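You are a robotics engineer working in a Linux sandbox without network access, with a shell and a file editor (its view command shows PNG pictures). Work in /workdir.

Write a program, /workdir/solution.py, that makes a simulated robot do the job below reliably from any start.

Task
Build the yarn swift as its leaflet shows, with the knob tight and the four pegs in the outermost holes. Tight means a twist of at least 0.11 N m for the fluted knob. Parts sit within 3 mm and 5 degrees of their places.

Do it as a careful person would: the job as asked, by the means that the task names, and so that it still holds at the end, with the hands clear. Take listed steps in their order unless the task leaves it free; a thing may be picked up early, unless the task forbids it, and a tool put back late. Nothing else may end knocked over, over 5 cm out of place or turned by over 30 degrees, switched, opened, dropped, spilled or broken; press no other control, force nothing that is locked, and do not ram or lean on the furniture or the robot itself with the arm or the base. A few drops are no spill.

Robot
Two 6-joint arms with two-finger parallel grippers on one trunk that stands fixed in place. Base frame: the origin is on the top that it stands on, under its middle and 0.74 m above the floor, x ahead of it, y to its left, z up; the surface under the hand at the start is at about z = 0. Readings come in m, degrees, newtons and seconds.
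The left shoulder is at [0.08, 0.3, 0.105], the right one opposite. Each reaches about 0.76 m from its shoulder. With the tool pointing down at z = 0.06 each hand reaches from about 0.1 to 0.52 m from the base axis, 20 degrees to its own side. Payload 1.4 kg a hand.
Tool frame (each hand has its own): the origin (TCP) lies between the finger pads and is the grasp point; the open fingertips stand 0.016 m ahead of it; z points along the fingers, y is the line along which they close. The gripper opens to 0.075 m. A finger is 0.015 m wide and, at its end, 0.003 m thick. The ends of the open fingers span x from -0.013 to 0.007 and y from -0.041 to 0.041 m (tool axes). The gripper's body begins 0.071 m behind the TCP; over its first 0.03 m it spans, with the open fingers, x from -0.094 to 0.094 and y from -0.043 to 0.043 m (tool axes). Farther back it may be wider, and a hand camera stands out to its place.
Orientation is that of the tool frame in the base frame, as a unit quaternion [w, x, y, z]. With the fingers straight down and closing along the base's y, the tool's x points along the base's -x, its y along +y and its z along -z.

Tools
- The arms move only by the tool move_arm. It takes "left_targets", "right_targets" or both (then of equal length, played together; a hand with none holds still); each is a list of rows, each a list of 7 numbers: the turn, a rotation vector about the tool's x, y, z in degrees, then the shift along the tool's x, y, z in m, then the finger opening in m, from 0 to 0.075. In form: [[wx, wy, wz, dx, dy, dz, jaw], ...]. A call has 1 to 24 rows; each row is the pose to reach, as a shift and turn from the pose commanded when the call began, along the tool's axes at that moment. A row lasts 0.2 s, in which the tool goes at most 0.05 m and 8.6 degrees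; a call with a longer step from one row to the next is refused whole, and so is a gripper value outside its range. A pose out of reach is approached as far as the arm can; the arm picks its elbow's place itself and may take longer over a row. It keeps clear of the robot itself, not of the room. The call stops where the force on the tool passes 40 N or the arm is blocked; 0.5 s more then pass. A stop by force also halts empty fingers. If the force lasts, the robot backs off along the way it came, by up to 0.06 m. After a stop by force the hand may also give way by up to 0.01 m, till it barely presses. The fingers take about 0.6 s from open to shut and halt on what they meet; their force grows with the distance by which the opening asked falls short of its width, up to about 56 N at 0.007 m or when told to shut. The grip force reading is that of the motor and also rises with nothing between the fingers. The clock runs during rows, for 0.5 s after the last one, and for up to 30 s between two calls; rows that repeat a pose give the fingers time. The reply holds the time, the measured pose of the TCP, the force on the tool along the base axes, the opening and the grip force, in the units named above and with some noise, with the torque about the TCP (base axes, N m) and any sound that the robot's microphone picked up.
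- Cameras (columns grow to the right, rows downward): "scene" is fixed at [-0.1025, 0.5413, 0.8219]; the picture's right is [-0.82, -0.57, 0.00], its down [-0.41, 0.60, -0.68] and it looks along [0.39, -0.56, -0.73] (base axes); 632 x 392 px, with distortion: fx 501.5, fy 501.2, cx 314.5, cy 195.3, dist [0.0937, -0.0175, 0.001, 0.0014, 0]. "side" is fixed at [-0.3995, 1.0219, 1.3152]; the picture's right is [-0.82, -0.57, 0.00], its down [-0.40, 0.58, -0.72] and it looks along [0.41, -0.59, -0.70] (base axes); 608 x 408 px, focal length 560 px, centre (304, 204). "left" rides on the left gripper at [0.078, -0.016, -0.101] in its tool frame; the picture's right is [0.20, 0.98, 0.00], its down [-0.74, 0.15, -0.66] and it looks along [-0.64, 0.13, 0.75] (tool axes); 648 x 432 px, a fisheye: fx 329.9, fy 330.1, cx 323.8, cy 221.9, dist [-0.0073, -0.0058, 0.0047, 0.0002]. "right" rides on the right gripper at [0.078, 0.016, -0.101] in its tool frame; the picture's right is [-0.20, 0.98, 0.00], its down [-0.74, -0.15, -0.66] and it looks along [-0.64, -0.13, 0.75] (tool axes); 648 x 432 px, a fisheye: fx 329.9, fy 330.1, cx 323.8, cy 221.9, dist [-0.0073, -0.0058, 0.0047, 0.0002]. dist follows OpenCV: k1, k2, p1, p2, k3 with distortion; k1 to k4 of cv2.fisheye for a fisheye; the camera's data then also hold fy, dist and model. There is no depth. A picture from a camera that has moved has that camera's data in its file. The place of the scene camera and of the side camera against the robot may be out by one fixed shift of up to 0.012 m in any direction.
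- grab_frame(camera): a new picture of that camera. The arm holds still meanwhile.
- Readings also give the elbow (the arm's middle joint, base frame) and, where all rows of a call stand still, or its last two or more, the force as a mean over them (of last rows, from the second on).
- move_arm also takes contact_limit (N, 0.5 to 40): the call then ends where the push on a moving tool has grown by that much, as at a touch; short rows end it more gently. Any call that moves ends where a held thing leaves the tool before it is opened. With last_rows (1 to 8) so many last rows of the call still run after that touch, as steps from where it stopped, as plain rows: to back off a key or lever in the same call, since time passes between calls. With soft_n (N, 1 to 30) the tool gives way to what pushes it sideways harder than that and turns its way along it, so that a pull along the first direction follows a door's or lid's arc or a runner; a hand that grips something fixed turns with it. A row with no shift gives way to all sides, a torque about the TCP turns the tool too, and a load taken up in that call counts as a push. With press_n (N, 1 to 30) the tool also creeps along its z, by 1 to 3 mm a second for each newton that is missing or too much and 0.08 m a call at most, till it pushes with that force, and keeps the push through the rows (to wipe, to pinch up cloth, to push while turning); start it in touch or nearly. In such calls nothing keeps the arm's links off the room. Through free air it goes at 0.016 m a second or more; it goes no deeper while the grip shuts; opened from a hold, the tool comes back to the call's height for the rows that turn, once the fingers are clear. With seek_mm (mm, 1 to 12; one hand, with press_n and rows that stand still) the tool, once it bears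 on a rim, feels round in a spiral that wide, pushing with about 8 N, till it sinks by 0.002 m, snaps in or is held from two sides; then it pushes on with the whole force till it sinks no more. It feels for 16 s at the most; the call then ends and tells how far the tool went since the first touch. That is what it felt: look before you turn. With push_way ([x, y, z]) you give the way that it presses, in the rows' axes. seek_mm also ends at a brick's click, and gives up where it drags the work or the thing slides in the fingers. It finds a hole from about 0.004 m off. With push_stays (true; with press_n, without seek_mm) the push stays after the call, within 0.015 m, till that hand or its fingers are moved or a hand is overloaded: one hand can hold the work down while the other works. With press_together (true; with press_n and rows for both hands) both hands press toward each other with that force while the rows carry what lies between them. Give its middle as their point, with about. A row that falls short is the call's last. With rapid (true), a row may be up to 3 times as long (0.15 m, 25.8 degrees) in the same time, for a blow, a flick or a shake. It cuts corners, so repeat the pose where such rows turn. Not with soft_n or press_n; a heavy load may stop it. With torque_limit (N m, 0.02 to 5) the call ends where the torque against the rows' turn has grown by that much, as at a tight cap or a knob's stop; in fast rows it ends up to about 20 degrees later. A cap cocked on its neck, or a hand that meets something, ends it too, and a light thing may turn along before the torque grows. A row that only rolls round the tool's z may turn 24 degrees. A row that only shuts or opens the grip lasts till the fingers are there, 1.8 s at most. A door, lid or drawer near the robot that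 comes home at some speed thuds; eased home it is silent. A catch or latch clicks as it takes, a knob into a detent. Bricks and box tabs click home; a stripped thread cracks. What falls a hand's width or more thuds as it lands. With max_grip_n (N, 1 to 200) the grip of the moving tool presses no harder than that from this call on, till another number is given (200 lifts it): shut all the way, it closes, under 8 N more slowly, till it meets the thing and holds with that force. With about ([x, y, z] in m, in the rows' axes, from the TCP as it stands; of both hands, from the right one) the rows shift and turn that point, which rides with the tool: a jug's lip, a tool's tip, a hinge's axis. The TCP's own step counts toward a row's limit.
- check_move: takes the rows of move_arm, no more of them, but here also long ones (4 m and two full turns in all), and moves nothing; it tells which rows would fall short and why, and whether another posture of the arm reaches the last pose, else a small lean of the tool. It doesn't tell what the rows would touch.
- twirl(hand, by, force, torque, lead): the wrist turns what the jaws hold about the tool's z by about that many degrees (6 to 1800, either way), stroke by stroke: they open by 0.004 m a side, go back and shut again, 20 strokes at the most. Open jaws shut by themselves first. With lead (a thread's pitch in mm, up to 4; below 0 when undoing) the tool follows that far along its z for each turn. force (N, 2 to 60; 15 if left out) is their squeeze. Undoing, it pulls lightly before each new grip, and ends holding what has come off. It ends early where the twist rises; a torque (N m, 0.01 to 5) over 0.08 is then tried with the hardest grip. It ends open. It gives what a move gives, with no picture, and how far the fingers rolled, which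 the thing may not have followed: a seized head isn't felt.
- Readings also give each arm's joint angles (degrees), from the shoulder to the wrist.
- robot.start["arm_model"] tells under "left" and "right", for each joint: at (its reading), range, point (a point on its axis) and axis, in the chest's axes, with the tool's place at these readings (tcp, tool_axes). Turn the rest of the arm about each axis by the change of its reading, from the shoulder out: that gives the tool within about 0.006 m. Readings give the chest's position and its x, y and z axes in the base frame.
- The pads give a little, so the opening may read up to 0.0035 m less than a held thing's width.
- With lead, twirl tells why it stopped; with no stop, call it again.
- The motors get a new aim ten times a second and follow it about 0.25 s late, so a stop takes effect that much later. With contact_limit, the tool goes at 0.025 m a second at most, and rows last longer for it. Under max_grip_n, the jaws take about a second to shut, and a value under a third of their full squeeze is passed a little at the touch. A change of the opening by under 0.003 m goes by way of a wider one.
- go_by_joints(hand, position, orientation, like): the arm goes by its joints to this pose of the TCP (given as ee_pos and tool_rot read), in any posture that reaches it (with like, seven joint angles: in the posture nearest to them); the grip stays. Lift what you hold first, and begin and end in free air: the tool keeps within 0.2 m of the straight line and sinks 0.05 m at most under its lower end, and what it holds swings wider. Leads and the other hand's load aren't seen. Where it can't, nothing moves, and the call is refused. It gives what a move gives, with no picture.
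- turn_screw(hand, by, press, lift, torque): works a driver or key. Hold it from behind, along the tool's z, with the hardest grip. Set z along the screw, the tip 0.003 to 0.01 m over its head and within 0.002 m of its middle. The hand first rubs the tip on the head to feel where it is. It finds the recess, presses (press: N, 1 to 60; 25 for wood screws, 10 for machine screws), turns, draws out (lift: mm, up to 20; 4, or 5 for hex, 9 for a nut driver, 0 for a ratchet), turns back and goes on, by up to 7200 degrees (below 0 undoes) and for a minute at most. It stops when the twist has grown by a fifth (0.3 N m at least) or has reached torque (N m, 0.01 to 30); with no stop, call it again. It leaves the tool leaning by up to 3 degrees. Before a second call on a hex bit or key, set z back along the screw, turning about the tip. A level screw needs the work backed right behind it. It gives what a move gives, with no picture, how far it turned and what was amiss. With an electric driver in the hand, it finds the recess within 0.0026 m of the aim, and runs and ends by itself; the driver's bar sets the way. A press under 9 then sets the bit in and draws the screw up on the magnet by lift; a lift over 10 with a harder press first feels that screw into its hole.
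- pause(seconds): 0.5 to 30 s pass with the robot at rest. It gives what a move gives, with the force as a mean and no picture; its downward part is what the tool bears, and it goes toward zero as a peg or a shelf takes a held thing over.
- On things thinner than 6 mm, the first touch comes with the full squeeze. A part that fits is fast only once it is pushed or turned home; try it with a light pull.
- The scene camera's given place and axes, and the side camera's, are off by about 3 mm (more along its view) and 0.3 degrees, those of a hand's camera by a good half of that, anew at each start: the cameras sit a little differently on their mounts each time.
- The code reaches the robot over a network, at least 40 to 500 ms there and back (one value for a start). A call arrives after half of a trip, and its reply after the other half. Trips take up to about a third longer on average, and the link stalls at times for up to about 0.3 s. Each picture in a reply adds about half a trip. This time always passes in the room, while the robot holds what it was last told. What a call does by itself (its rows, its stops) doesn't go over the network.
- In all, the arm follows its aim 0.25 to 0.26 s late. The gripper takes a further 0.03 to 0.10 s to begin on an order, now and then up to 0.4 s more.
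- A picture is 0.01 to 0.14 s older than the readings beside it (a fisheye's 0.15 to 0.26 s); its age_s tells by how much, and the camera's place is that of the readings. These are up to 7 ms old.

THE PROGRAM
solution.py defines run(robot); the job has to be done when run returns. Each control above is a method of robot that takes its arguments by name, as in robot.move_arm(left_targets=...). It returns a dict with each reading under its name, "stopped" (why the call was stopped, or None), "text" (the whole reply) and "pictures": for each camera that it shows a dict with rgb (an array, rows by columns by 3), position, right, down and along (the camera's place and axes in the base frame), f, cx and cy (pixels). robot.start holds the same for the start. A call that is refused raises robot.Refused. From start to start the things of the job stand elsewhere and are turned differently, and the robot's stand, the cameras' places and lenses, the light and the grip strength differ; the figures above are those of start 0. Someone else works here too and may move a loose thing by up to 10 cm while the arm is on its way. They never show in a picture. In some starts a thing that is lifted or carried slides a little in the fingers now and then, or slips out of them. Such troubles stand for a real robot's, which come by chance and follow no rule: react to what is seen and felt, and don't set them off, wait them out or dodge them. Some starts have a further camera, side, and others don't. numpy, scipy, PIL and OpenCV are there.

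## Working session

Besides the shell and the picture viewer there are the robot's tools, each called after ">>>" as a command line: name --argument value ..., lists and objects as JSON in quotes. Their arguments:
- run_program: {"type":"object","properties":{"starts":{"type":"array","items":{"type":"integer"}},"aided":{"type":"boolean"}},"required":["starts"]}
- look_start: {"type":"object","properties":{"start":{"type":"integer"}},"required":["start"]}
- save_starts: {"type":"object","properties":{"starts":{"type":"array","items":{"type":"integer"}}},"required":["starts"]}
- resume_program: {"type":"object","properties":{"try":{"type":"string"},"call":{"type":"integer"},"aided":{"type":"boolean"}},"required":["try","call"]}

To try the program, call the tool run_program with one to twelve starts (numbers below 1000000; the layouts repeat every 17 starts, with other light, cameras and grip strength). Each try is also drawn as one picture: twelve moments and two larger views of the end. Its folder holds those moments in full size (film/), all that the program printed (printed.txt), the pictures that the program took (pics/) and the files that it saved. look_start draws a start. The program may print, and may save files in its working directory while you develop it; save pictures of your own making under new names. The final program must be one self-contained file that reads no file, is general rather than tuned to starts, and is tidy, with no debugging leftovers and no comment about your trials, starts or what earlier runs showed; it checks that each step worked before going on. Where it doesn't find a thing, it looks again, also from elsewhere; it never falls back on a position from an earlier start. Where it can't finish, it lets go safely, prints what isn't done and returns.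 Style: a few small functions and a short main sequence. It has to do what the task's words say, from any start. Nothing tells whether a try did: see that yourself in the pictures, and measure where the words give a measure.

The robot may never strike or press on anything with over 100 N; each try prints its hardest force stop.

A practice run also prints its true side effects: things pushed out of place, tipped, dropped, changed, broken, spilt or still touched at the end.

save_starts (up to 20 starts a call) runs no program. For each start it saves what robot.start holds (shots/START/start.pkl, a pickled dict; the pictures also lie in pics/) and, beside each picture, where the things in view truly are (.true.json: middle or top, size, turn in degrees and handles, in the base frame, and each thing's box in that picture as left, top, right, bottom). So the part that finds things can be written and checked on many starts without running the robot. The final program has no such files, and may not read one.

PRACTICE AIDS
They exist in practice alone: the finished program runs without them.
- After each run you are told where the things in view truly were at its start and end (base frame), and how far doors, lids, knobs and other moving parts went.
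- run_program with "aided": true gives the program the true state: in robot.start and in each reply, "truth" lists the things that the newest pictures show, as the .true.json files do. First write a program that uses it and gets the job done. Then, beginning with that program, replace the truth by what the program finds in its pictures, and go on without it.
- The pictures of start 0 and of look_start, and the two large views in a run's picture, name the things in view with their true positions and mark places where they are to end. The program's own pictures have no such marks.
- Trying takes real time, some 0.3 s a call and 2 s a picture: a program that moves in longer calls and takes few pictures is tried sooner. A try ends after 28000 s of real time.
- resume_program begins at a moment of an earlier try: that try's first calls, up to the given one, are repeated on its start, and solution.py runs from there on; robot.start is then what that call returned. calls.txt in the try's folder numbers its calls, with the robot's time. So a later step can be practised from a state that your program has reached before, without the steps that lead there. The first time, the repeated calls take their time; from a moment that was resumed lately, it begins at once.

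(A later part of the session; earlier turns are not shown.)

```bash
cd /workdir/dev; cat src/50_plan.py
```

```text
# ---------------------------------------------------------------- free space and paths

FINGER_BALLS = np.array([[0, 1, 9, 6], [-3, 3, -2, 9], [-8, 6, -17, 13], [-8, 10, -38, 16],
                         [-30, 10, -36, 16], [-10, 12, -60, 18], [-42, 12, -58, 18]]) / 1000
HAND_BALLS = np.array([[x, y, -74, 24] for x in (-10, -44, -74) for y in (-22, 22)]
                      + [[-44, 0, -112, 40], [-44, 0, -160, 45], [35, 0, -112, 22]]) / 1000
LINK_BALLS = {1: np.array([[0, 0, z, 42] for z in (80, 140, 200, 264)]) / 1000,
              2: np.array([[x, 0, 60, 45] for x in (60, 120, 180, 245)]) / 1000,
              3: np.array([[40, 0, -20, 45], [66, 0, -74, 45]]) / 1000}
TRUNK = [drum(None, 0.06, 0, 0.045), drum(None, 0.03, 0, 1)]
ARM_BASE = [Solid(None, 0.08, 0.2, 0.034, 0.058, 0.005),
            drum(None, 0.035, 0.04, 0.1), drum(None, 0.066, 0.065, 0.145, 0.04)]
FEASIBLE, SNUG, ROOMY, AMPLE, ARMS_APART = 0.003, 0.006, 0.02, 0.025, 0.045
METRES_PER_DEGREE = 0.002


def balls_of(part):
    """Balls that fill a part, as rows of centre and radius."""
    if part.kind == "peg":
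        return np.array([[0, 0, z, 0.008] for z in np.linspace(0.008, 0.115, 7)])
    _, width, height = part.solids[0].half
    if part.is_long:
        return np.array([[x, y, height, height] for x in np.linspace(-0.21, 0.21, 22) for y in (-0.007, 0.007)])
    return np.array([[x, y, 0.01, 0.01] for radius in np.arange(width - 0.01, 0, -0.03)
                     for x, y, _ in ring(radius, 4 + int(radius / 0.004))])


def moved(poses, balls):
    centres = apply(poses, balls[:, :3])
    return np.concatenate([centres, np.broadcast_to(balls[:, 3:], centres.shape[:-1] + (1,))], -1)


def robot_balls(arm, tools, jaw):
    """The balls of the hand and those of the other links, for these poses of the tool."""
    fingers = FINGER_BALLS + [0, jaw / 2, 0, 0]
    hand = np.vstack([fingers, fingers * [1, -1, 1, 1], HAND_BALLS, [*origin(arm.mount), 0.028]])
    links = link_poses(arm.readings_at(tools) + arm.errors())
    return moved(tools, hand), np.concatenate([moved(arm.base.pose @ links[k], balls)
                                               for k, balls in LINK_BALLS.items()], -2)


def gaps(these, those):
    """The least distance between two sets of balls."""
    squares = ((these[..., :, None, :3] - those[..., None, :, :3]) ** 2).sum(-1)
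    return (np.sqrt(squares) - these[..., :, None, 3] - those[..., None, :, 3]).min((-1, -2))


class Space:
    """What one arm has to keep clear of: all that rises above the floor, but for the skipped parts."""

    def __init__(self, world, arm, skip=(), floor=-1.0):
        self.arm, self.room, self.floor = arm, world.room, floor
        solids = [(shift(), solid) for solid in TRUNK]
        solids += [(laid_flat(each.base.pose), solid) for each in world.arms for solid in ARM_BASE]
        solids += [(part.pose, solid) for part in world.known() for solid in part.solids
                   if not any(part.rides_on(other) for other in skip)]
        self.solids = []
        for pose, solid in solids:
            middle, half = apply(pose, [solid.middle])[0], abs(pose[:3, :3]) @ solid.half
            if middle[Z] + half[Z] > floor:
                self.solids.append((inv(pose), solid, middle - half, middle + half))
        other = next(other for other in world.arms if other is not arm)
        self.other = np.vstack(robot_balls(other, tool_at(other, other.park), 0.06))

    def clearance(self, balls, apart=0.0):
        """The least distance of each set of balls from all obstacles, up to what is ample. The other arm
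        is to be kept this much farther off."""
        flat = balls.reshape(-1, 4)
        centres, radii = flat[:, :3], flat[:, 3]
        nearest = self.room.distance(centres) if self.room else np.ones(len(flat))
        if self.floor < 0:
            nearest = np.minimum(nearest, centres[:, Z])
        reach, height = radii + AMPLE, centres[:, Z] - radii - AMPLE
        for seen, solid, low, high in self.solids:
            near = np.flatnonzero(height < high[Z])
            outside = np.maximum(low[:2] - centres[near, :2], centres[near, :2] - high[:2]).max(1)
            near = near[outside < reach[near]]
            nearest[near] = np.minimum(nearest[near], solid.distance(apply(seen, centres[near])))
        low, high = self.other[:, :3].min(0) - 0.045 - apart, self.other[:, :3].max(0) + 0.045 + apart
        near = np.flatnonzero(((centres > low - reach[:, None]) & (centres < high + reach[:, None])).all(1))
        nearest[near] = np.minimum(nearest[near], gaps(flat[near, None] * [1, 1, 1, 0], self.other) - apart)
        return np.minimum((nearest - radii).reshape(balls.shape[:-1]).min(-1), AMPLE)

    def margin(self, tools, jaw, load=None):
        """How far these tool poses are from a joint's limit or from touching something.
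        The load is given as balls."""
        joints = self.arm.readings_at(tools)
        spare = np.nan_to_num(np.minimum(joints - JOINT_LOW, JOINT_HIGH - joints).min(-1), nan=-60)
        margin = (spare - 1) * METRES_PER_DEGREE
        reached = spare > -5
        hand, links = robot_balls(self.arm, tools[reached], jaw)
        free = np.minimum(self.clearance(np.concatenate([hand, links[:, 2:]], 1), ARMS_APART),
                          gaps(hand[:, -1:], links[:, :3]))
        if load is not None:
            load = np.broadcast_to(load, tools.shape[:-2] + load.shape[-2:])[reached]
            free = np.min([free, self.clearance(load), gaps(load, links[:, :4])], 0)
        margin[reached] = np.minimum(margin[reached], free)
        return margin


def posture_of(arm, tool):
    """Bearing, distance and height of the tool from the shoulder, and its heading, tilt and lean."""
    x, y, _ = origin(tool) - origin(arm.stand)
    heading, pitch, lean = Rotation.from_matrix((tool @ DOWN)[:3, :3]).as_euler("ZYX", degrees=True)
    bearing = angle_of(y, x)
    return np.array([bearing, np.hypot(x, y), origin(tool)[Z], wrap(heading - bearing), -pitch, lean])


def tool_at(arm, postures):
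    bearing, distance, height, heading, tilt, lean = np.moveaxis(np.asarray(postures, float), -1, 0)
    return (shift(*origin(arm.stand)[:2]) @ turn(Z, bearing) @ shift(distance, 0, height)
            @ turn(Z, heading) @ turn(Y, -tilt) @ turn(X, lean) @ DOWN)


POSTURE_METRES = np.array([0.006, 1, 1, 0.003, 0.003, 0.003])


def between(corners, count):
    """Postures along the straight pieces from corner to corner."""
    share = np.arange(1, count + 1)[:, None] / count
    pieces = corners[..., :-1, None, :] * (1 - share) + corners[..., 1:, None, :] * share
    return pieces.reshape(corners.shape[:-2] + (-1, 6))


def distances(these, those):
    return cdist(these * POSTURE_METRES, those * POSTURE_METRES)


def tips_of(paths):
    return np.array([path[-1] for path in paths])


def length_of(corners):
    return norm(np.diff(corners, axis=0) * POSTURE_METRES, axis=1).sum()


class Passage:
    """The search for a free path between two poses: a tree grows from each end till the two meet."""

    def __init__(self, space, start, goal, jaw, load):
        self.space, self.jaw, self.load = space, jaw, load
        self.ends = np.array([posture_of(space.arm, start), posture_of(space.arm, goal)])
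        self.at_ends, self.random = self.margin(self.ends), np.random.default_rng(0)

    def margin(self, postures):
        tools = tool_at(self.space.arm, postures)
        return self.space.margin(tools, self.jaw, None if self.load is None else moved(tools, self.load))

    def advance(self, starts, goals, wanted, longest=9.0):
        """How far each straight piece keeps the wanted margin, as a share. Near a cramped end less is wanted."""
        lengths = norm((goals - starts) * POSTURE_METRES, axis=1)
        counts = np.int32(lengths / 0.012) + 1
        piece, step = np.nonzero(np.arange(counts.max()) < np.minimum(counts, longest / 0.012)[:, None])
        shares = (step + 1) / counts[piece]
        postures = starts[piece] + shares[:, None] * (goals - starts)[piece]
        allowed = (self.at_ends - 0.002 + 0.1 * distances(postures, self.ends)).min(1)
        blocked = self.margin(postures) < np.minimum(allowed, wanted)
        reached = np.minimum(longest / 0.012 // 1 / counts, 1)
        np.minimum.at(reached, piece[blocked], (step / counts[piece])[blocked])
        return reached

    def grow(self, tree, aims, wanted, longest):
        """Extends a tree, a list of paths from its end, toward the aims. Gives the new paths."""
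        tips = tips_of(tree)
        nearest = distances(aims, tips).argmin(1)
        shares = self.advance(tips[nearest], aims, wanted, longest)
        paths = [tree[k] + [aim + (1 - share) * (tips[k] - aim)] for k, aim, share in zip(nearest, aims, shares)]
        tree += [path for path, share in zip(paths, shares) if share > 0]
        return paths, shares

    def frontier(self, tree, other, wanted):
        """Aims around a tree that are free, lie on new ground and lead toward the other tree."""
        low = [self.ends[:, 0].min() - 40, 0.1, 0.05, -120, -10, -20]
        high = [self.ends[:, 0].max() + 40, 0.55, 0.34, 120, 45, 20]
        aims = self.random.normal(self.random.choice(tips_of(tree), 300), 0.05 / POSTURE_METRES).clip(low, high)
        promise = distances(aims, tips_of(tree)).min(1) - 0.3 * distances(aims, tips_of(other)).min(1)
        return aims[np.argsort(10 * np.maximum(wanted - self.margin(aims), 0) - promise)[:30]]

    def search(self, wanted, rounds):
        trees = [[[end]] for end in self.ends]
        for k in range(rounds):
            tree, other = trees[k % 2], trees[1 - k % 2]
            paths, _ = self.grow(tree, self.frontier(tree, other, wanted), wanted, 0.15)
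            links, shares = self.grow(other, tips_of(paths), wanted, 0.6)
            found = [np.array(path + link[-2::-1]) for path, link, share in zip(paths, links, shares) if share == 1]
            if found:
                return min(found, key=length_of)[::1 - 2 * (k % 2)]

    def shorten(self, corners, wanted):
        for _ in range(5):
            path = np.vstack([corners[:1], between(corners, 4)])
            first, last = np.sort(self.random.integers(len(path), size=(2, 30)), 0)
            free = self.advance(path[first], path[last], wanted) == 1
            kept = np.arange(len(path)) % 4 == 0
            cuts = [np.vstack([path[:i][kept[:i]], path[[i, j]], path[j + 1:][kept[j + 1:]]])
                    for i, j in zip(first[free], last[free])]
            corners = min([corners] + cuts, key=lambda cut: length_of(cut) + 0.01 * len(cut))
        return corners


def plan_path(space, start, goal, jaw, load=None):
    """The corners of a free path and its margin, as roomy as one is found; None if there is none."""
    passage = Passage(space, start, goal, jaw, load)
    if passage.advance(passage.ends[:1], passage.ends[1:], ROOMY) == 1:
        return passage.ends[1:], ROOMY
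    for wanted, rounds in ((ROOMY, 16), (0.013, 40), (0.007, 120)):
        corners = passage.search(wanted, rounds)
        if corners is not None:
            return passage.shorten(corners, wanted)[1:], wanted
    return None


# ---------------------------------------------------------------- grips and routes

class Handling:
    """How a kind of part is held: the grips on it, best first, and the turns that leave it the same."""

    def __init__(self, width, height, opening, lift,
                 offsets=(0,), tilts=(10, 20, 0, 30, -10, -20), leans=(0,), step=15):
        self.width, self.opening, self.lift = width, opening, lift
        i, j, k = np.indices((len(offsets), len(leans), len(tilts))).reshape(3, -1)
        self.grips = (shift(np.take(offsets, i), 0, height) @ turn(Y, -np.take(tilts, k))
                      @ turn(X, np.take(leans, j)) @ DOWN)
        self.dislike = 0.001 * (2 * i + 5 * (j > 0) + k)
        self.turns = turn(Z, np.arange(0, 360, step))

    def fits(self, width):
        return -0.005 < width - self.width < 0.0025


BAR = Handling(BAR_WIDTH, 0.018, 0.06, 0.05, (0.032, -0.034, -0.048), (10, 0, 20, -10, 30, -20), step=180)
HANDLING = {"lower arm": BAR, "upper arm": BAR,
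            "foot": Handling(0.01, 0.074, 0.04, 0.04, tilts=(10, 20, 0, 30)),
            "spacer": Handling(0.0476, 0.018, 0.074, 0.05),
            "washer": Handling(0.0372, 0.0175, 0.064, 0.05),
            "knob": Handling(0.036, 0.02, 0.062, 0.05),
            "peg": Handling(0.0208, 0.115, 0.042, 0.035, tilts=(20, 15, 25, 10, 30))}
BAR_ANYWHERE = Handling(BAR_WIDTH, 0.018, 0.06, 0.05, (0.06, -0.06, 0.1, -0.1, 0.15, -0.15), step=180)
SLIDING = {"lower arm": BAR_ANYWHERE, "upper arm": BAR_ANYWHERE,
           "spacer": Handling(0.0476, 0.025, 0.068, 0.035, tilts=(10, -15, 30), leans=(0, 14, -14), step=6),
           "washer": Handling(0.0372, 0.0185, 0.058, 0.035, tilts=(10, -15, 30), leans=(0, 6, -6), step=6),
           "knob": Handling(0.036, 0.028, 0.056, 0.035, tilts=(10, -15, 30), leans=(0, 20, -20), step=6)}
BOLT_END = Handling(0.008, 0.095, 0.04, 0.03, tilts=(10, 0, 20))
TIGHT_KNOB = Handling(0.036, 0.0975, 0.062, 0.04, tilts=(10, 0, 20))
STACK = {"spacer": 0.026, "lower arm": 0.048, "upper arm": 0.048, "washer": 0.068, "knob": 0.085}


class Seat:
    """A place for a part: its pose in a parent, and how high above it the part begins to slide in."""

    def __init__(self, parent, offset, entry):
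        self.parent, self.offset, self.entry = parent, offset, entry
        self.hover = max(entry + 0.016, 0.032)

    @property
    def pose(self):
        return self.parent.pose @ self.offset

    def moved(self, step):
        return Seat(self.parent, self.offset @ step, self.entry)


def seat_of(part):
    return Seat(part.parent, part.offset, HANDLING[part.kind].lift - 0.016)


def table_seat(world, pose):
    return Seat(world.table, pose, 0.024)


def bolt_seat(world, part, heading=0.0):
    """The place of a part on the bolt. The upper arm lies across the lower one."""
    height = STACK[part.kind]
    if part is world.upper:
        return Seat(world.lower, turn(Z, 90), BOLT_TOP - height)
    return Seat(world.foot, shift(z=height) @ turn(Z, heading - heading_of(world.foot.pose)), BOLT_TOP - height)


def hole_seats(world, places):
    return [Seat(bar, shift(x, 0, 0.005), 0.015) for bar in (world.lower, world.upper) for x in places]


def pegs_to_do(world):
    """The pegs that are not yet in an outermost hole, and the holes that are left."""
    holes = hole_seats(world, BAR_HOLES[:2])
    inside = np.array([[norm(origin(peg.pose - hole.pose)) < 0.005 for hole in holes] for peg in world.pegs])
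    return list(compress(world.pegs, ~inside.any(1))), list(compress(holes, ~inside.any(0)))


def sight_line(eyes, targets):
    """Points on the way from the camera to a small part, as balls."""
    shares = np.linspace(0.1, 0.9, 9)[:, None]
    points = shares * eyes[..., None, :] + (1 - shares) * targets[..., None, :]
    return np.concatenate([points, np.zeros(points.shape[:-1] + (1,))], -1)


def rate(world, arm, part, seats, loaded, grips):
    """Margins for taking a part from seats or, if loaded, for putting it there; by seat, grip and turn."""
    handling, bulky = HANDLING[part.kind], part.kind != "peg"
    poses = np.array([seat.pose for seat in seats])[:, None, None] @ handling.turns
    skip = [part, world.foot] if bulky and seats[0].parent.rides_on(world.foot) else [part]
    space, margin = Space(world, arm, skip, floor=origin(poses)[..., Z].min() + 0.003), ROOMY
    for rise in (seats[0].hover, 0):
        tools = shift(z=rise) @ poses @ grips[:, None]
        load = moved(shift(z=rise) @ poses, balls_of(part)) if bulky and (loaded or rise) else None
        margin = np.minimum(margin, space.margin(tools, handling.opening, load))
        if rise and bulky and not (loaded or part.is_long):
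            margin = np.minimum(margin, space.clearance(sight_line(origin(tools @ arm.mount), origin(poses))))
    return margin - 0.001 * (np.nan_to_num(arm.readings_at(tools)[..., 5]) / 90) ** 2


def rate_both(world, part, seats, loaded):
    """The margins with the best turn, by arm, seat and grip."""
    grips = HANDLING[part.kind].grips
    return np.array([rate(world, arm, part, seats, loaded, grips).max(2) for arm in world.arms])


def swing_of(arm, tools):
    """The heading of the tool, counted on as the arm has to turn it."""
    x, y, _ = np.moveaxis(origin(tools) - origin(arm.stand), -1, 0)
    return angle_of(y, x) + wrap(angle_of(-tools[..., X, Y], tools[..., Y, Y]) - angle_of(y, x))


class Moves:
    """All ways to take a part to some seats, laid out by arm, seat, grip, turn in taking and turn in putting."""

    def __init__(self, world, part, seats):
        self.world, self.part, self.seats, self.handling = world, part, seats, HANDLING[part.kind]
        self.arms = [arm for arm in world.arms if part.parent is arm.tool]
        if self.arms:
            self.grips, self.turns, self.least = inv(part.offset)[None], np.eye(4)[None], 0
            self.taking = np.full((1, 1, 1, 1, 1), ROOMY)
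        else:
            self.arms, self.least = world.arms, FEASIBLE
            self.grips, self.turns = self.handling.grips, self.handling.turns
            self.taking = self.rate([seat_of(part)], False)[..., None]
        self.putting = self.rate(seats, True)[:, :, :, None]
        starts = part.pose @ self.turns @ self.grips[:, None]
        self.ends = np.array([seat.pose for seat in seats])[:, None, None] @ self.handling.turns @ self.grips[:, None]
        self.swing = np.array([swing_of(arm, self.ends)[:, :, None] - swing_of(arm, starts)[..., None]
                               for arm in self.arms])
        self.margin = np.minimum(self.taking, self.putting)
        if self.handling is BAR:
            self.margin = np.minimum(self.margin, ROOMY * ramp(abs(self.swing), 220, 100))

    def rate(self, seats, loaded):
        return np.array([rate(self.world, arm, self.part, seats, loaded, self.grips) for arm in self.arms])

    def roominess(self, taken_early=-1.0):
        """The best margin. A way with a stop in between is never roomy, least of all for a long part."""
        taking = max(self.taking.max(), taken_early)
        return max(self.margin.max(), min(taking, self.putting.max(), FEASIBLE if self.handling is BAR else SNUG))

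    def best(self, onward, failures):
        """The roomiest move that has a free path, as arm, grip, seat and turn there. After a failure
        some chance makes for another choice."""
        margin = np.minimum(self.margin, np.reshape(onward, (-1, 1, 1, 1)))
        score = margin + 0.1 * (self.taking + self.putting) - 5e-6 * abs(self.swing)
        score -= self.handling.dislike[:len(self.grips), None, None]
        chances = map(np.random.default_rng(failures).random, score.shape)
        score += 0.001 * min(failures, 3) * sum(np.meshgrid(*chances, indexing="ij", sparse=True))
        score[margin < self.least] = -1
        for _ in range(4):
            a, s, g, t, u = best = np.unravel_index(np.argmax(score), score.shape)
            grip, seat = self.turns[t] @ self.grips[g], self.seats[s]
            if score[best] > -1 and self.has_path(self.arms[a], grip, shift(z=seat.hover) @ self.ends[s, g, u]):
                return self.arms[a], grip, seat, self.handling.turns[u] @ inv(self.turns[t])
            score[a][abs(self.swing[a] - self.swing[best]) < 45] = -1

    def has_path(self, arm, grip, goal):
        start = shift(z=self.handling.lift * (self.part.parent is not arm.tool)) @ self.part.pose @ grip
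        load = moved(inv(grip), balls_of(self.part))
        return plan_path(Space(self.world, arm, [self.part]), start, goal, self.handling.width, load) is not None


def stopovers(world, part):
    """Free places where a part can be put down on the way, to be taken anew or by the other hand."""
    if part.kind == "peg":
        seats = hole_seats(world, BAR_HOLES[2:])
        seats += [Seat(world.block, shift(x, 0, 0.009), 0.015) for x in BLOCK_HOLES]
        return [seat for seat in seats
                if all(norm(origin(seat.pose) - origin(peg.pose)) > 0.02 for peg in world.pegs if peg is not part)]
    yaws = np.arange(0, 180, 15) if HANDLING[part.kind] is BAR else [0]
    poses = (shift(*np.mgrid[0.2:0.45:0.04, -0.4:0.41:0.04])[:, :, None] @ turn(Z, yaws)).reshape(-1, 4, 4)
    clear = room_for(world, part, poses)
    poses = np.random.default_rng(0).permutation(poses[clear >= min(ROOMY, clear.max())])[:80]
    return [table_seat(world, pose) for pose in poses]


def onward_margins(world, part, stops, goals):
    """The margin for taking a part from each stop straight to one of the goals."""
    putting = rate_both(world, part, goals, True).max(1, keepdims=True)
    return np.minimum(rate_both(world, part, stops, False), putting).max((0, 2))


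def plan_move(world, part, goals, failures):
    """The next move of a part: to a goal, or else to a stopover."""
    move = goals and Moves(world, part, goals).best(ROOMY, failures)
    if not move and (stops := stopovers(world, part)):
        move = Moves(world, part, stops).best(onward_margins(world, part, stops, goals) if goals else ROOMY, failures)
    if not move:
        raise Trouble(f"no hand can bring the {part.kind} to its place")
    return move


def slides(start, ends):
    """Poses along the straight ways on the table from one pose to others, by share of the way and by end."""
    shares = np.linspace(0, 1, 9)[:, None]
    steps = shift(*np.moveaxis(shares[..., None] * origin(ends - start), -1, 0))
    return steps @ start @ turn(Z, shares * wrap(heading_of(ends) - heading_of(start)))


def room_for(world, part, poses):
    """The clearance that a thing, with all that is on it, has in these poses."""
    balls = np.vstack([moved(inv(part.pose) @ rider.pose, balls_of(rider)) for rider in world.riders(part)])
    return Space(world, world.arms[0], [part], floor=0.003).clearance(moved(poses, balls))


def plan_drag(world, part, end):
    """The margin, arm, handling and grip for sliding a part, or the foot with the arms on it, to a pose.
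    After a setback some chance makes for another grip."""
    handling = SLIDING.get(part.kind, TIGHT_KNOB if world.knob.rides_on(part) else BOLT_END)
    way = slides(part.pose, end[None])
    tools = np.vstack([shift(z=handling.lift) @ way[[0, -1]], way])[:, None] @ handling.turns[:, None] @ handling.grips
    margins = np.array([Space(world, arm, [part], floor=0.003).margin(tools, handling.opening).min(0)
                        for arm in world.arms])
    chance = 0.004 * min(world.setbacks, 2) * np.random.default_rng(world.setbacks).random(margins.shape)
    score = np.minimum(margins, ROOMY) - (margins < 0) - handling.dislike + chance
    a, t, g = best = np.unravel_index(np.argmax(score), margins.shape)
    margin = min(margins[best], room_for(world, part, way[2:]).min())
    return margin, world.arms[a], handling, handling.turns[t] @ handling.grips[g]


def ease_of_lifting(world, part, poses):
    return rate_both(world, part, [table_seat(world, pose) for pose in poses], False).max((0, 2))


def choose_pull(world, part):
    """A pose nearby to which a part can be slid, and from which it is easy to lift; None if there is none."""
    x, y, yaw = np.random.default_rng(0).normal(size=(3, 1000))
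    ends = part.pose @ shift(0.05 * x, 0.04 * y) @ turn(Z, 10 * yaw * part.is_long)
    cost = 0.001 * norm([x, y, yaw], axis=0)
    room = np.minimum(room_for(world, part, slides(part.pose, ends)[2::2]).min(0) + SNUG,
                      room_for(world, part, shift(z=0.035) @ ends))
    tried = np.argsort(cost - np.minimum(room, ROOMY))[:40]
    sliding = np.array([plan_drag(world, part, end)[0] for end in ends[tried]])
    lifting = ease_of_lifting(world, part, ends[tried])
    margins = np.where(sliding < 0, -1, np.minimum(sliding + SNUG, lifting))
    return ends[tried[np.argmax(margins + 0.3 * lifting - cost[tried])]] if margins.max() > SNUG else None


def unease(margins):
    return (1 - np.minimum(margins, ROOMY) / ROOMY) ** 3


def stands_at(world, site):
    """Whether the foot need not be moved for this site. Its heading counts once the lower arm is on it."""
    step = to_twist(inv(world.foot.pose) @ site)
    return norm(step[:2]) < 0.01 and (abs(step[5]) < 2 or not world.lower.rides_on(world.foot))


def pretend_stacked(world, part, site):
    if not part.rides_on(world.foot):
        seat = bolt_seat(world, part, heading_of(site))
        part.parent, part.offset = seat.parent, seat.offset


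def site_unease(world, site):
    """How cramped the steps that are left will be, if the foot has this pose and the lower arm is laid along it."""
    saved, foot, margins = world.belief.save(), world.foot, []
    if not stands_at(world, site):
        margins.append(plan_drag(world, foot, site)[0] if world.lower.rides_on(foot)
                       else Moves(world, foot, [table_seat(world, site)]).roominess())
        if margins[0] < FEASIBLE:
            return np.inf
    loose = [part for part in (world.lower, world.upper, world.washer, world.knob) if not part.rides_on(foot)]
    early = [-1 if part.is_long else ease_of_lifting(world, part, part.pose[None])[0] for part in loose]
    foot.offset = site
    for part, margin in zip(loose, early):
        margins.append(Moves(world, part, [bolt_seat(world, part, heading_of(site))]).roominess(margin))
        pretend_stacked(world, part, site)
    direct, putting = rate_pegs(world, *pegs_to_do(world))
    margins = np.r_[margins, np.maximum(np.sort(direct, axis=0)[-2:][0], np.minimum(putting, SNUG))]
    world.belief.restore(saved)
    return unease(margins).sum() + 2 * (margins < FEASIBLE).sum()


def better_places(world, part, site):
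    """Places to which a small part should go before the cross shuts it in; none if it may stay."""
    saved, goals = world.belief.save(), [bolt_seat(world, part)]
    world.foot.offset = site
    for bar in (world.lower, world.upper):
        pretend_stacked(world, bar, site)
    shut_in = ease_of_lifting(world, part, part.pose[None])[0] < SNUG
    stops = stopovers(world, part) if shut_in else []
    margins = onward_margins(world, part, stops, goals) if stops else np.zeros(1)
    world.belief.restore(saved)
    return list(compress(stops, margins > margins.max() - 0.005))


def rate_pegs(world, pegs, holes):
    """The margins for taking each peg straight to each hole, and those for each hole as such."""
    taking = np.hstack([rate_both(world, peg, [seat_of(peg)], False) for peg in pegs])
    putting = rate_both(world, pegs[0], holes, True)
    return np.minimum(taking[:, :, None], putting[:, None]).max((0, 3)), putting.max((0, 2))


def guess_unease(world, sites):
    """A quick measure of how cramped the cross is on these sites, and how far from the shoulders."""
    spin = heading_of(world.lower.offset) * world.lower.rides_on(world.foot)
    sites = sites @ turn(Z, spin)
    cross = np.vstack(moved(shift(z=0.048) @ turn(Z, [0, 90]), balls_of(world.lower)))[::3]
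    balls = moved(sites, np.vstack([cross, balls_of(world.foot)[:21]]))
    room = Space(world, world.arms[0], [world.foot], floor=0.003).clearance(balls)
    for part in (world.washer, world.knob):
        if not part.rides_on(world.foot):
            room = np.minimum(room, norm(balls[..., :2] - origin(part.pose)[:2], axis=-1).min(-1) - 0.025)
    points = apply(sites, [[0, 0, 0], [0.2, 0, 0], [-0.2, 0, 0], [0, 0.2, 0], [0, -0.2, 0]])
    reach = np.min([norm(points[..., :2] - origin(arm.stand)[:2], axis=-1) for arm in world.arms], 0)
    return unease(room) + unease([0.45, 0.505, 0.505, 0.505, 0.505] - reach).sum(-1)


def choose_site(world):
    """The pose of the foot in which the cross fits in and all can be reached. The foot stays where it is
    if that leaves enough room. Held by the knob, it is only turned clockwise."""
    steps, turns = np.mgrid[-10:11, -10:11].reshape(2, -1).T * 0.015, np.arange(-90, 90, 5)
    sites = shift(*steps.T)[:, None] @ laid_flat(world.foot.pose) @ turn(Z, turns)
    way = norm(steps, axis=1)[:, None]
    cost = np.tile(0.15 * (way > 0) + 2 * way + 0.1 * (way > 0.046), len(turns))
    if world.lower.rides_on(world.foot):
        cost = 0.6 * (way + abs(turns) > 0) + 2 * way + 0.002 * abs(turns)
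        cost[:, turns > 0] += 100 * world.knob.rides_on(world.foot)
    guess, best = np.tile(guess_unease(world, sites[:, :18]), 2) + cost, (np.inf, world.foot.pose)
    for _ in range(60):
        k, h = np.unravel_index(np.argmin(guess), guess.shape)
        if best[0] < guess[k, h] + 0.05:
            break
        best = min(best, (site_unease(world, sites[k, h]) + cost[k, h], sites[k, h]), key=itemgetter(0))
        guess[np.ix_(norm(steps - steps[k], axis=1) < 0.025, abs(wrap(2 * (turns - turns[h]))) < 15)] += 0.05
        guess[k, h] = np.inf
    return best[1]


def choose_park(world, arm):
    """A posture out of the way, as far to the arm's own side as there is room; at best with the elbow drawn in."""
    postures = np.array([[arm.side * bearing, 0.17, 0.2, 0, 30, 0] for bearing in range(-30, 61, 5)]
                        + [[arm.side * 60, 0.2, 0.2, 0, 25, 0], [arm.side * 60, 0.23, 0.2, 0, 20, 0]])
    margins = Space(world, arm).margin(tool_at(arm, postures), 0.06)
    return postures[np.argmax(np.minimum(margins, ROOMY) + 1e-5 * np.arange(len(margins)))]
```

```bash
cd /workdir/dev; cat src/30_vision.py; cat hook.py
```

```text
# ---------------------------------------------------------------- pictures

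BLEED = 0.6  # pixels by which blur carries an edge to its dark side, for each unit of contrast
FINGER = np.array([[6, 0, 16], [-7, 0, 16], [6, 3, 16], [-7, 3, 16], [6, 0, -66], [6, 30, -50],
                   [6, 30, -66], [-55, 0, -52], [-55, 30, -66], [-55, 0, -66]]) / 1000


def sample(image, pixels):
    pixels = np.float32(pixels)
    return cv2.remap(image, pixels[..., 0], pixels[..., 1], cv2.INTER_LINEAR)


def likeness(colour, tones):
    """How well pixels fit a colour. Tones are red - green, green - blue and green, as logarithms
    and with those of the table taken off."""
    red, yellow, light = np.moveaxis(tones, -1, 0)
    warm = red + yellow
    if colour == "table":
        return ramp(abs(warm), 0.14, 0.07) * ramp(light, -1.0, -0.7)
    if colour == "black":
        return ramp(light, -0.5, -0.8) * ramp(warm, 0.55, 0.4)
    if colour == "white":
        return (ramp(light, -1.3, -0.9) + ramp(light, -0.35, 0)) / 2 * ramp(warm, 0.06, 0.14) * ramp(warm, 0.55, 0.4)
    if colour == "red":
        return ramp(red - yellow, 0.3, 0.6)
    wood = ramp(warm, 0.3, 0.5) * ramp(red - yellow, 0.5, 0.3)
    return wood * (ramp(light, -1.3, -0.8) if colour == "light wood" else ramp(light, -0.1, -0.45))


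class View:
    """A picture of a hand camera."""

    def __init__(self, arm, picture, jaw, earlier=None):
        self.arm, self.read_tool = arm, arm.latest
        self.focal, self.centre = [picture["f"], picture["fy"]], [picture["cx"], picture["cy"]]
        self.distortion = np.r_[picture["dist"][::-1], 1]
        rgb = cv2.GaussianBlur(np.float32(picture["rgb"]), (0, 0), 0.7)
        self.clear = self.clear_area(rgb, jaw)
        self.glare = cv2.dilate(np.uint8(rgb[..., 1] > 238), np.ones((11, 11))) > 0
        red, green, blue = np.moveaxis(np.log(rgb + 8), -1, 0)
        tones = np.stack([red - green, green - blue, green], -1)
        self.table = self.table_tone(tones, earlier)
        self.tones = tones - self.table

    def pixels(self, points):
        """Projects points that are given in the camera's axes."""
        radius = np.hypot(points[..., 0], points[..., 1]) + 1e-12
        angle = np.arctan2(radius, points[..., 2])
        scale = angle * np.polyval(self.distortion, np.minimum(angle, 1.4) ** 2) / radius
        return points[..., :2] * scale[..., None] * self.focal + self.centre

    def clear_area(self, rgb, jaw):
        """Where neither the gripper nor the rim of the lens is in the way."""
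        height, width = rgb.shape[:2]
        rows, columns = np.mgrid[:height, :width]
        clear = np.uint8(np.hypot(columns - self.centre[0], rows - self.centre[1]) < 0.54 * width)
        clear[int(0.75 * height):, int(0.17 * width):int(0.83 * width)] = 0
        for side in (1, -1):
            finger = (FINGER + [0, jaw / 2, 0]) * [1, side, 1]
            corners = self.pixels(apply(inv(self.arm.mount @ self.arm.camera.offset), finger))
            cv2.fillConvexPoly(clear, cv2.convexHull(np.int32(corners)), 0)
        return np.float32(cv2.erode(clear, np.ones((11, 11)), borderValue=0))

    def table_tone(self, tones, earlier):
        """The table is the bluest large surface. Its hue stays, its brightness follows the exposure."""
        tones = cv2.blur(tones, (5, 5))[::4, ::4][self.clear[::4, ::4] > 0]
        tones = tones[tones[:, 2] > np.log(60)]
        warm = tones[:, 0] + tones[:, 1]
        if earlier is None:
            return np.median(tones[warm < np.percentile(warm, 8) + 0.1], 0)
        table = tones[abs(warm - earlier[0] - earlier[1]) < 0.06]
        return np.float32([*earlier[:2], np.median(table[:, 2])]) if len(table) > 300 else earlier

    def recall(self):
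        """Sets the arm's model to the moment of this picture and gives the camera's pose."""
        self.arm.take(self.read_tool)
        return self.arm.camera.pose


class Trace:
    """The visible points of one outline, and where the picture has edges near them."""

    def __init__(self, view, camera, part, shape, points):
        self.view, self.part, self.shape = view, part, shape
        pixels = view.pixels(apply(inv(camera), points))
        tangent = np.roll(pixels, -1, 0) - np.roll(pixels, 1, 0)
        length = norm(tangent, axis=1) + 1e-9
        self.points, self.pixels = points, pixels
        self.normals = tangent[:, ::-1] * [1, -1] / length[:, None]
        spaced = np.diff(np.cumsum(length) // 6, prepend=-1) > 0
        self.select(spaced & (sample(view.clear, pixels[None])[0] > 0.99))

    def select(self, chosen):
        self.points, self.pixels, self.normals = self.points[chosen], self.pixels[chosen], self.normals[chosen]

    def linearise(self, camera):
        """How each point moves across the outline, in pixels, with a twist of its part."""
        nudged = self.view.pixels(apply(inv(camera), self.points + 1e-5 * np.eye(3)[:, None]))
        slope = np.einsum("kni,ni->nk", nudged - self.pixels, self.normals) / 1e-5
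        self.slopes = np.hstack([slope, np.radians(np.cross(self.points, slope))])
        self.jacobian = self.part.jacobian() - self.view.arm.camera.jacobian()

    def search(self, covariance, widest, narrowing):
        """Finds the best edge across the outline at each point, within what the belief allows."""
        doubt = np.einsum("ni,ij,nj->n", self.slopes, self.jacobian @ covariance @ self.jacobian.T, self.slopes)
        self.window = np.clip(narrowing * np.minimum(2 * np.sqrt(abs(doubt)), widest), 1.5, None)
        steps = np.arange(-4 - int(1.5 * self.window.max()), 5 + int(1.5 * self.window.max()))
        across = self.pixels[:, None] + steps[:, None] * self.normals[:, None]
        sideways = self.normals[:, None, ::-1] * [1, -1]
        tones = sum(sample(self.view.tones, across + k * sideways) for k in (-1, 0, 1)) / 3
        contrast = norm((tones[:, 2:] - tones[:, :-2]) * [2, 2, 0.7], axis=2)
        fit = likeness(self.shape.colour, tones)
        if self.part.kind == "knob" and self.part.parent is self.view.arm.tool:
            fit = np.maximum(fit, 0.4)  # seen from so low, its glossy top mirrors the room
        strength = contrast[:, 1:-1] * fit[:, :-4] * (1 - 0.6 * fit[:, 4:])
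        strength *= (contrast[:, 1:-1] >= contrast[:, :-2]) & (contrast[:, 1:-1] >= contrast[:, 2:])
        strength *= sample(self.view.clear, across[:, 2:-2])
        best = np.argmax(np.sqrt(strength) * np.exp(-0.3 * (steps[2:-2] / self.window[:, None]) ** 2), 1)
        each = np.arange(len(best))
        before, peak, after = (contrast[each, best + k] for k in range(3))
        between = 0.5 * (before - after) / np.minimum(before - 2 * peak + after, -1e-6)
        bleed = BLEED * (tones[each, best + 4, 2] - tones[each, best, 2])
        self.misses = steps[best + 2] + np.clip(between, -0.5, 0.5) + bleed
        self.found = strength[each, best] > 0.09

    def evidence(self, step):
        """Information matrix and vector, with outliers and a common widening of the outline left out."""
        rest = self.misses - self.slopes @ (self.jacobian @ step)
        weight = self.found / (1 + (rest / (0.45 * self.window)) ** 2)
        weight /= (0.3 * self.window) ** 2 * max(1, len(rest) / 25)
        rows = np.hstack([self.slopes, self.misses[:, None]])
        mean = weight @ rows
        sums = rows.T * weight @ rows - np.outer(mean, mean) / (weight.sum() + 1 / 0.5 ** 2)
        return self.jacobian.T @ sums[:6, :6] @ self.jacobian, self.jacobian.T @ sums[:6, 6]

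    def agrees(self):
        """Which points lie on an edge. The round, shadowed rim of the foot is less sharp than the others."""
        return self.found & (abs(self.misses) < (2.6 if self.part.kind == "foot" else 1.5))


def visible_traces(view, parts, others):
    """The outlines of the parts, less what is hidden or lies before something of the same colour."""
    camera, traces = view.arm.camera.pose, []
    for part in parts:
        pose = part.pose
        outlines = [(shape, shape.outline(origin(inv(pose) @ camera))) for shape in part.shapes if shape.colour]
        traces += [Trace(view, camera, part, shape, apply(pose, points)) for shape, points in outlines if len(points)]
    traces = [trace for trace in traces if len(trace.points)]
    if not traces:
        return []
    rays = np.vstack([trace.points for trace in traces]) - origin(camera)
    reach = norm(rays, axis=1)
    owner = np.repeat(np.arange(len(traces)), [len(trace.points) for trace in traces])
    visible = reach < 0.75
    for part in others:
        seen = inv(part.pose)
        for solid in part.solids:
            depth = solid.depth(origin(seen @ camera), rays / reach[:, None] @ seen[:3, :3].T)
            itself = [t.part is part and (t.shape is solid or isinstance(t.shape, Hole)) for t in traces]
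            alike = [t.shape.colour == solid.colour and isinstance(t.shape, Solid) for t in traces]
            limit = np.where(np.array(alike)[owner], 10, reach - 0.003)
            visible &= np.array(itself)[owner] | (depth > limit)
    for k, trace in enumerate(traces):
        trace.select(visible[owner == k])
    return [trace for trace in traces if len(trace.points) >= 4]


def fit_outlines(belief, view, parts, others, widest):
    """Corrects the belief till the outlines of the parts lie on the edges of the picture."""
    saved, correction, narrowing, fine_rounds = belief.save(), np.zeros(Belief.SIZE), 1.0, 0
    covariance, traces = belief.covariance, []
    while fine_rounds < 2:
        traces, step = visible_traces(view, parts, others), np.zeros(Belief.SIZE)
        if not traces:
            break
        for trace in traces:
            trace.linearise(view.arm.camera.pose)
            trace.search(belief.covariance, widest, narrowing)
        for _ in range(3):
            matrix, vector = map(sum, zip(*(trace.evidence(step) for trace in traces)))
            covariance = belief.posterior(matrix)
            step = covariance @ (vector + matrix @ correction) - correction
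        correction += step
        belief.restore(saved, correction)
        narrowing *= 0.6
        fine_rounds += max(trace.window.max() for trace in traces) <= 2
    belief.covariance = covariance
    return traces


def support(traces, longest=40):
    """How much of the outlines lies on edges, and how much should; long outlines count less."""
    weights = np.array([min(len(trace.points), longest) for trace in traces])
    return np.array([weights @ [trace.agrees().mean() for trace in traces], weights.sum()])


def share(traces):
    agreeing, expected = support(traces)
    return agreeing / max(expected, 1)


def of_part(traces, part):
    return [trace for trace in traces if trace.part is part]


def doubtful(traces, least):
    return [part for part in {trace.part for trace in traces} if share(of_part(traces, part)) < least]


def digest(belief, view, parts, others):
    """Takes in a picture and gives the traces. Parts that are not where they should be have no say."""
    view.recall()
    before, fits = belief.save(), []
    for widest in (4, 40):
        belief.restore(before)
        traces = fit_outlines(belief, view, parts, others, widest)
        fits.append((support(traces)[0] - widest / 20, widest, traces, belief.save()))
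        if not doubtful(traces, 0.7):
            break
    _, widest, traces, after = max(fits, key=itemgetter(0))
    astray = doubtful(traces, 0.45)
    belief.restore(before if astray else after)
    if astray:
        traces = [trace for trace in traces if trace.part in astray]
        traces += fit_outlines(belief, view, [part for part in parts if part not in astray], others, widest)
    return traces


# ================================================================ development hook
import pickle as _pickle, time as _time, traceback as _tb, inspect as _inspect
_KIND={'swift foot':'foot','thick spacer':'spacer','nylon washer':'washer','lower swift arm':'lower arm','upper swift arm':'upper arm','swift peg':'peg','fluted knob':'knob','peg block':'block'}
_MID={'foot':0.045,'spacer':0.011,'washer':0.004,'lower arm':0.01,'upper arm':0.01,'peg':0.0627,'knob':0.013,'block':0.012}
class _Limit(BaseException): pass
class _Rec:
    def __init__(s,robot):
        s.robot,s.start,s.Refused,s.log,s.n,s.last,s.truth=robot,robot.start,robot.Refused,[],0,robot.start,None
        s.f=open('trace.txt','w'); s.t0=_time.time()
    def _do(s,name,kw):
        if s.n>850 or _time.time()-s.t0>3600: raise _Limit('call limit')
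        r=getattr(s.robot,name)(**kw); s.n+=1
        s.log.append((name,kw,{k:({c:{a:b for a,b in p.items() if a!='rgb'} for c,p in v.items()} if k=='pictures' else v) for k,v in r.items()}))
        if name=='move_arm': s.last=r
        else: s.truth=r.get('truth')
        return r
    def move_arm(s,**kw): return s._do('move_arm',kw)
    def grab_frame(s,**kw): return s._do('grab_frame',kw)
    def say(s,*a): print('%3d %5.0f'%(s.n,s.last.get('time_s',0)),*a,file=s.f,flush=True)
_v=lambda x,k=1000,f='%.1f':'['+' '.join(f%(k*a) for a in np.ravel(x))+']'
def _where(): return '>'.join([f.function for f in _inspect.stack(0)[2:9] if f.function in('survey','search','pick','drag','align','slide_down','plug_in','check_seat','recover','turn_knob','park','travel','settle','set_jaw','rise')][::-1])
_send,_look,_run,_pick,_put,_find,_recover=Hand.send,Hand.look,run,pick,put,World.find,recover
def _send2(h,joints,**o):
    r=_send(h,joints,**o); R=h.robot; n=h.arm.name; L=R.last
    extra=[l for l in L['text'].split('\n') if any(w in l for w in ('leant','sound','heard','reach','thud','click','crack'))]
    R.say(n[0],_where(),len(joints),'tcp',_v(origin(h.pose)),'lag',_v(joints[-1]-h.arm.joints,1),'miss',_v(origin(link_poses(h.arm.joints)[-1])-origin(link_poses(joints[-1]-h.bias)[-1])),'w %.1f'%(1000*h.width),*(['tq',_v(L[n+'_wrist_torque'],1,'%.2f')] if 'knob' in _where() else []),r or '',*extra)
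    return r
def _errors(h,parts):
    out=[]
    for p in parts:
        c=apply(p.pose,[[0,0,_MID[p.kind]]])[0]; T=[t for t in h.robot.truth or [] if _KIND.get(t['name'])==p.kind]
        if T:
            t=min(T,key=lambda t:norm(c-t['centre'])); out.append('%s err %s tilt %.1f/%s'%(p.kind,_v(c-t['centre']),np.degrees(np.arccos(min(1,p.pose[2,2]))),t.get('tilt'))+(' yaw %.1f'%(wrap(2*(heading_of(p.pose)-t['yaw']))/2) if 'arm' in p.kind else ''))
    return out
def _look2(h):
    W=h.world; W.debug=None; _look(h); T=h.traces
    sh=' '.join('%s%s%d/%d'%(p.kind[:3],'*' if p is h.load else '',100*share(of_part(T,p)),support(of_part(T,p))[1]) for p in W.parts if of_part(T,p))
    P=[p for p in dict.fromkeys(_FOCUS) if p.rides_on(W.table) and p is not W.table]
    ex=[]
    if h.load:
        ex=[W.debug or '','inhand',_v(origin(h.load.offset))]
        if _SEAT: ex+=['off',_v(origin(h.load.pose)-origin(_SEAT[0].pose))]
    h.robot.say('  LOOK',_where(),sh,*ex,*_errors(h,P))
_FOCUS=[];_SEAT=[];_TRIES=[]
def _pick2(hand,part,grip):
    _FOCUS[:]=[part]; _SEAT[:]=[]
    hand.robot.say('=== PICK',part.kind,hand.arm.name,_v(origin(part.pose)),'posture',_v(posture_of(hand.arm,part.pose@grip),1,'%.2f')); return _pick(hand,part,grip)
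def _put2(hand,part,seat):
    _FOCUS[:]=[part,seat.parent]; _SEAT[:]=[seat]
    hand.robot.say('=== PUT',part.kind,hand.arm.name,_v(origin(seat.pose)),'posture',_v(posture_of(hand.arm,seat.pose@inv(part.offset)),1,'%.2f')); return _put(hand,part,seat)
_drag=drag
def drag(world,hands,part,end):
    _FOCUS[:]=[part]; _SEAT[:]=[]; _R.say('=== DRAG',part.kind,_v(origin(part.pose)),'by',_v(to_twist(inv(part.pose)@end)*[1000,1000,1000,1,1,1],1)); return _drag(world,hands,part,end)
_choose_site=choose_site
def choose_site(W):
    _U[:]=[]; s=_choose_site(W); _R.say('  SITE %.2f/%d'%(min(_U or [0]),len(_U)),_v(origin(s)-origin(W.foot.pose))); return s
_U=[]; _site_unease=site_unease
def site_unease(W,site):
    _U.append(_site_unease(W,site)); return _U[-1]
_try_place,_second_guess=World.try_place,World.second_guess
def _try_place2(W,*a):
    _U.append(_try_place(W,*a)); return _U[-1]
def _second_guess2(W,part,*a):
    before=part.offset; _second_guess(W,part,*a); t=to_twist(inv(before)@part.offset)
    if norm(t)>1e-6: W.debug='GUESS '+_v(t*[1000,1000,1000,1,1,1],1,'%.0f')
World.try_place,World.second_guess=_try_place2,_second_guess2
_turn_knob=turn_knob
def turn_knob(hand,*a):
    world=hand.world; _FOCUS[:]=[world.knob,world.foot,world.lower]; r=_turn_knob(hand,*a); _R.say('  TWIST %.2f knob z %.1f'%(r,1000*origin(world.knob.offset)[2])); return r
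def _find2(W,part,views):
    _U[:]=[]; r=_find(W,part,views); _R.say('  FIND',part.kind,r,len(views),_v(_U,1,'%.2f'),_v(origin(part.pose))); return r
Hand.send,Hand.look,pick,put,World.find=_send2,_look2,_pick2,_put2,_find2
def print(*a,**k):
    import builtins
    if 'file' in k: return builtins.print(*a,**k)
    _R.say('!!!',*a)
    if a[0].startswith(('Stopped','The hands')): _R.say(_tb.format_exc()[-1500:])
    if a[0].startswith(('Trying','Beginning')): _TRIES.append('%d:%s'%(_R.n,a[0].split('because the ')[-1][:40]))
    else: builtins.print(_R.n,*a)
def run(robot):
    global _R
    _R=_Rec(robot); t0=_time.time()
    try: _run(_R)
    except BaseException: print(_tb.format_exc()[-300:])
    st={k:({c:dict(p) for c,p in v.items()} if k=='pictures' else v) for k,v in robot.start.items()}
    _pickle.dump((st,_R.log),open('log.pkl','wb'))
    print('retries %d'%len(_TRIES),*_TRIES[:3],'calls',_R.n,'sim %.0f'%_R.last.get('time_s',0),'real %.0f'%(_time.time()-t0))
```

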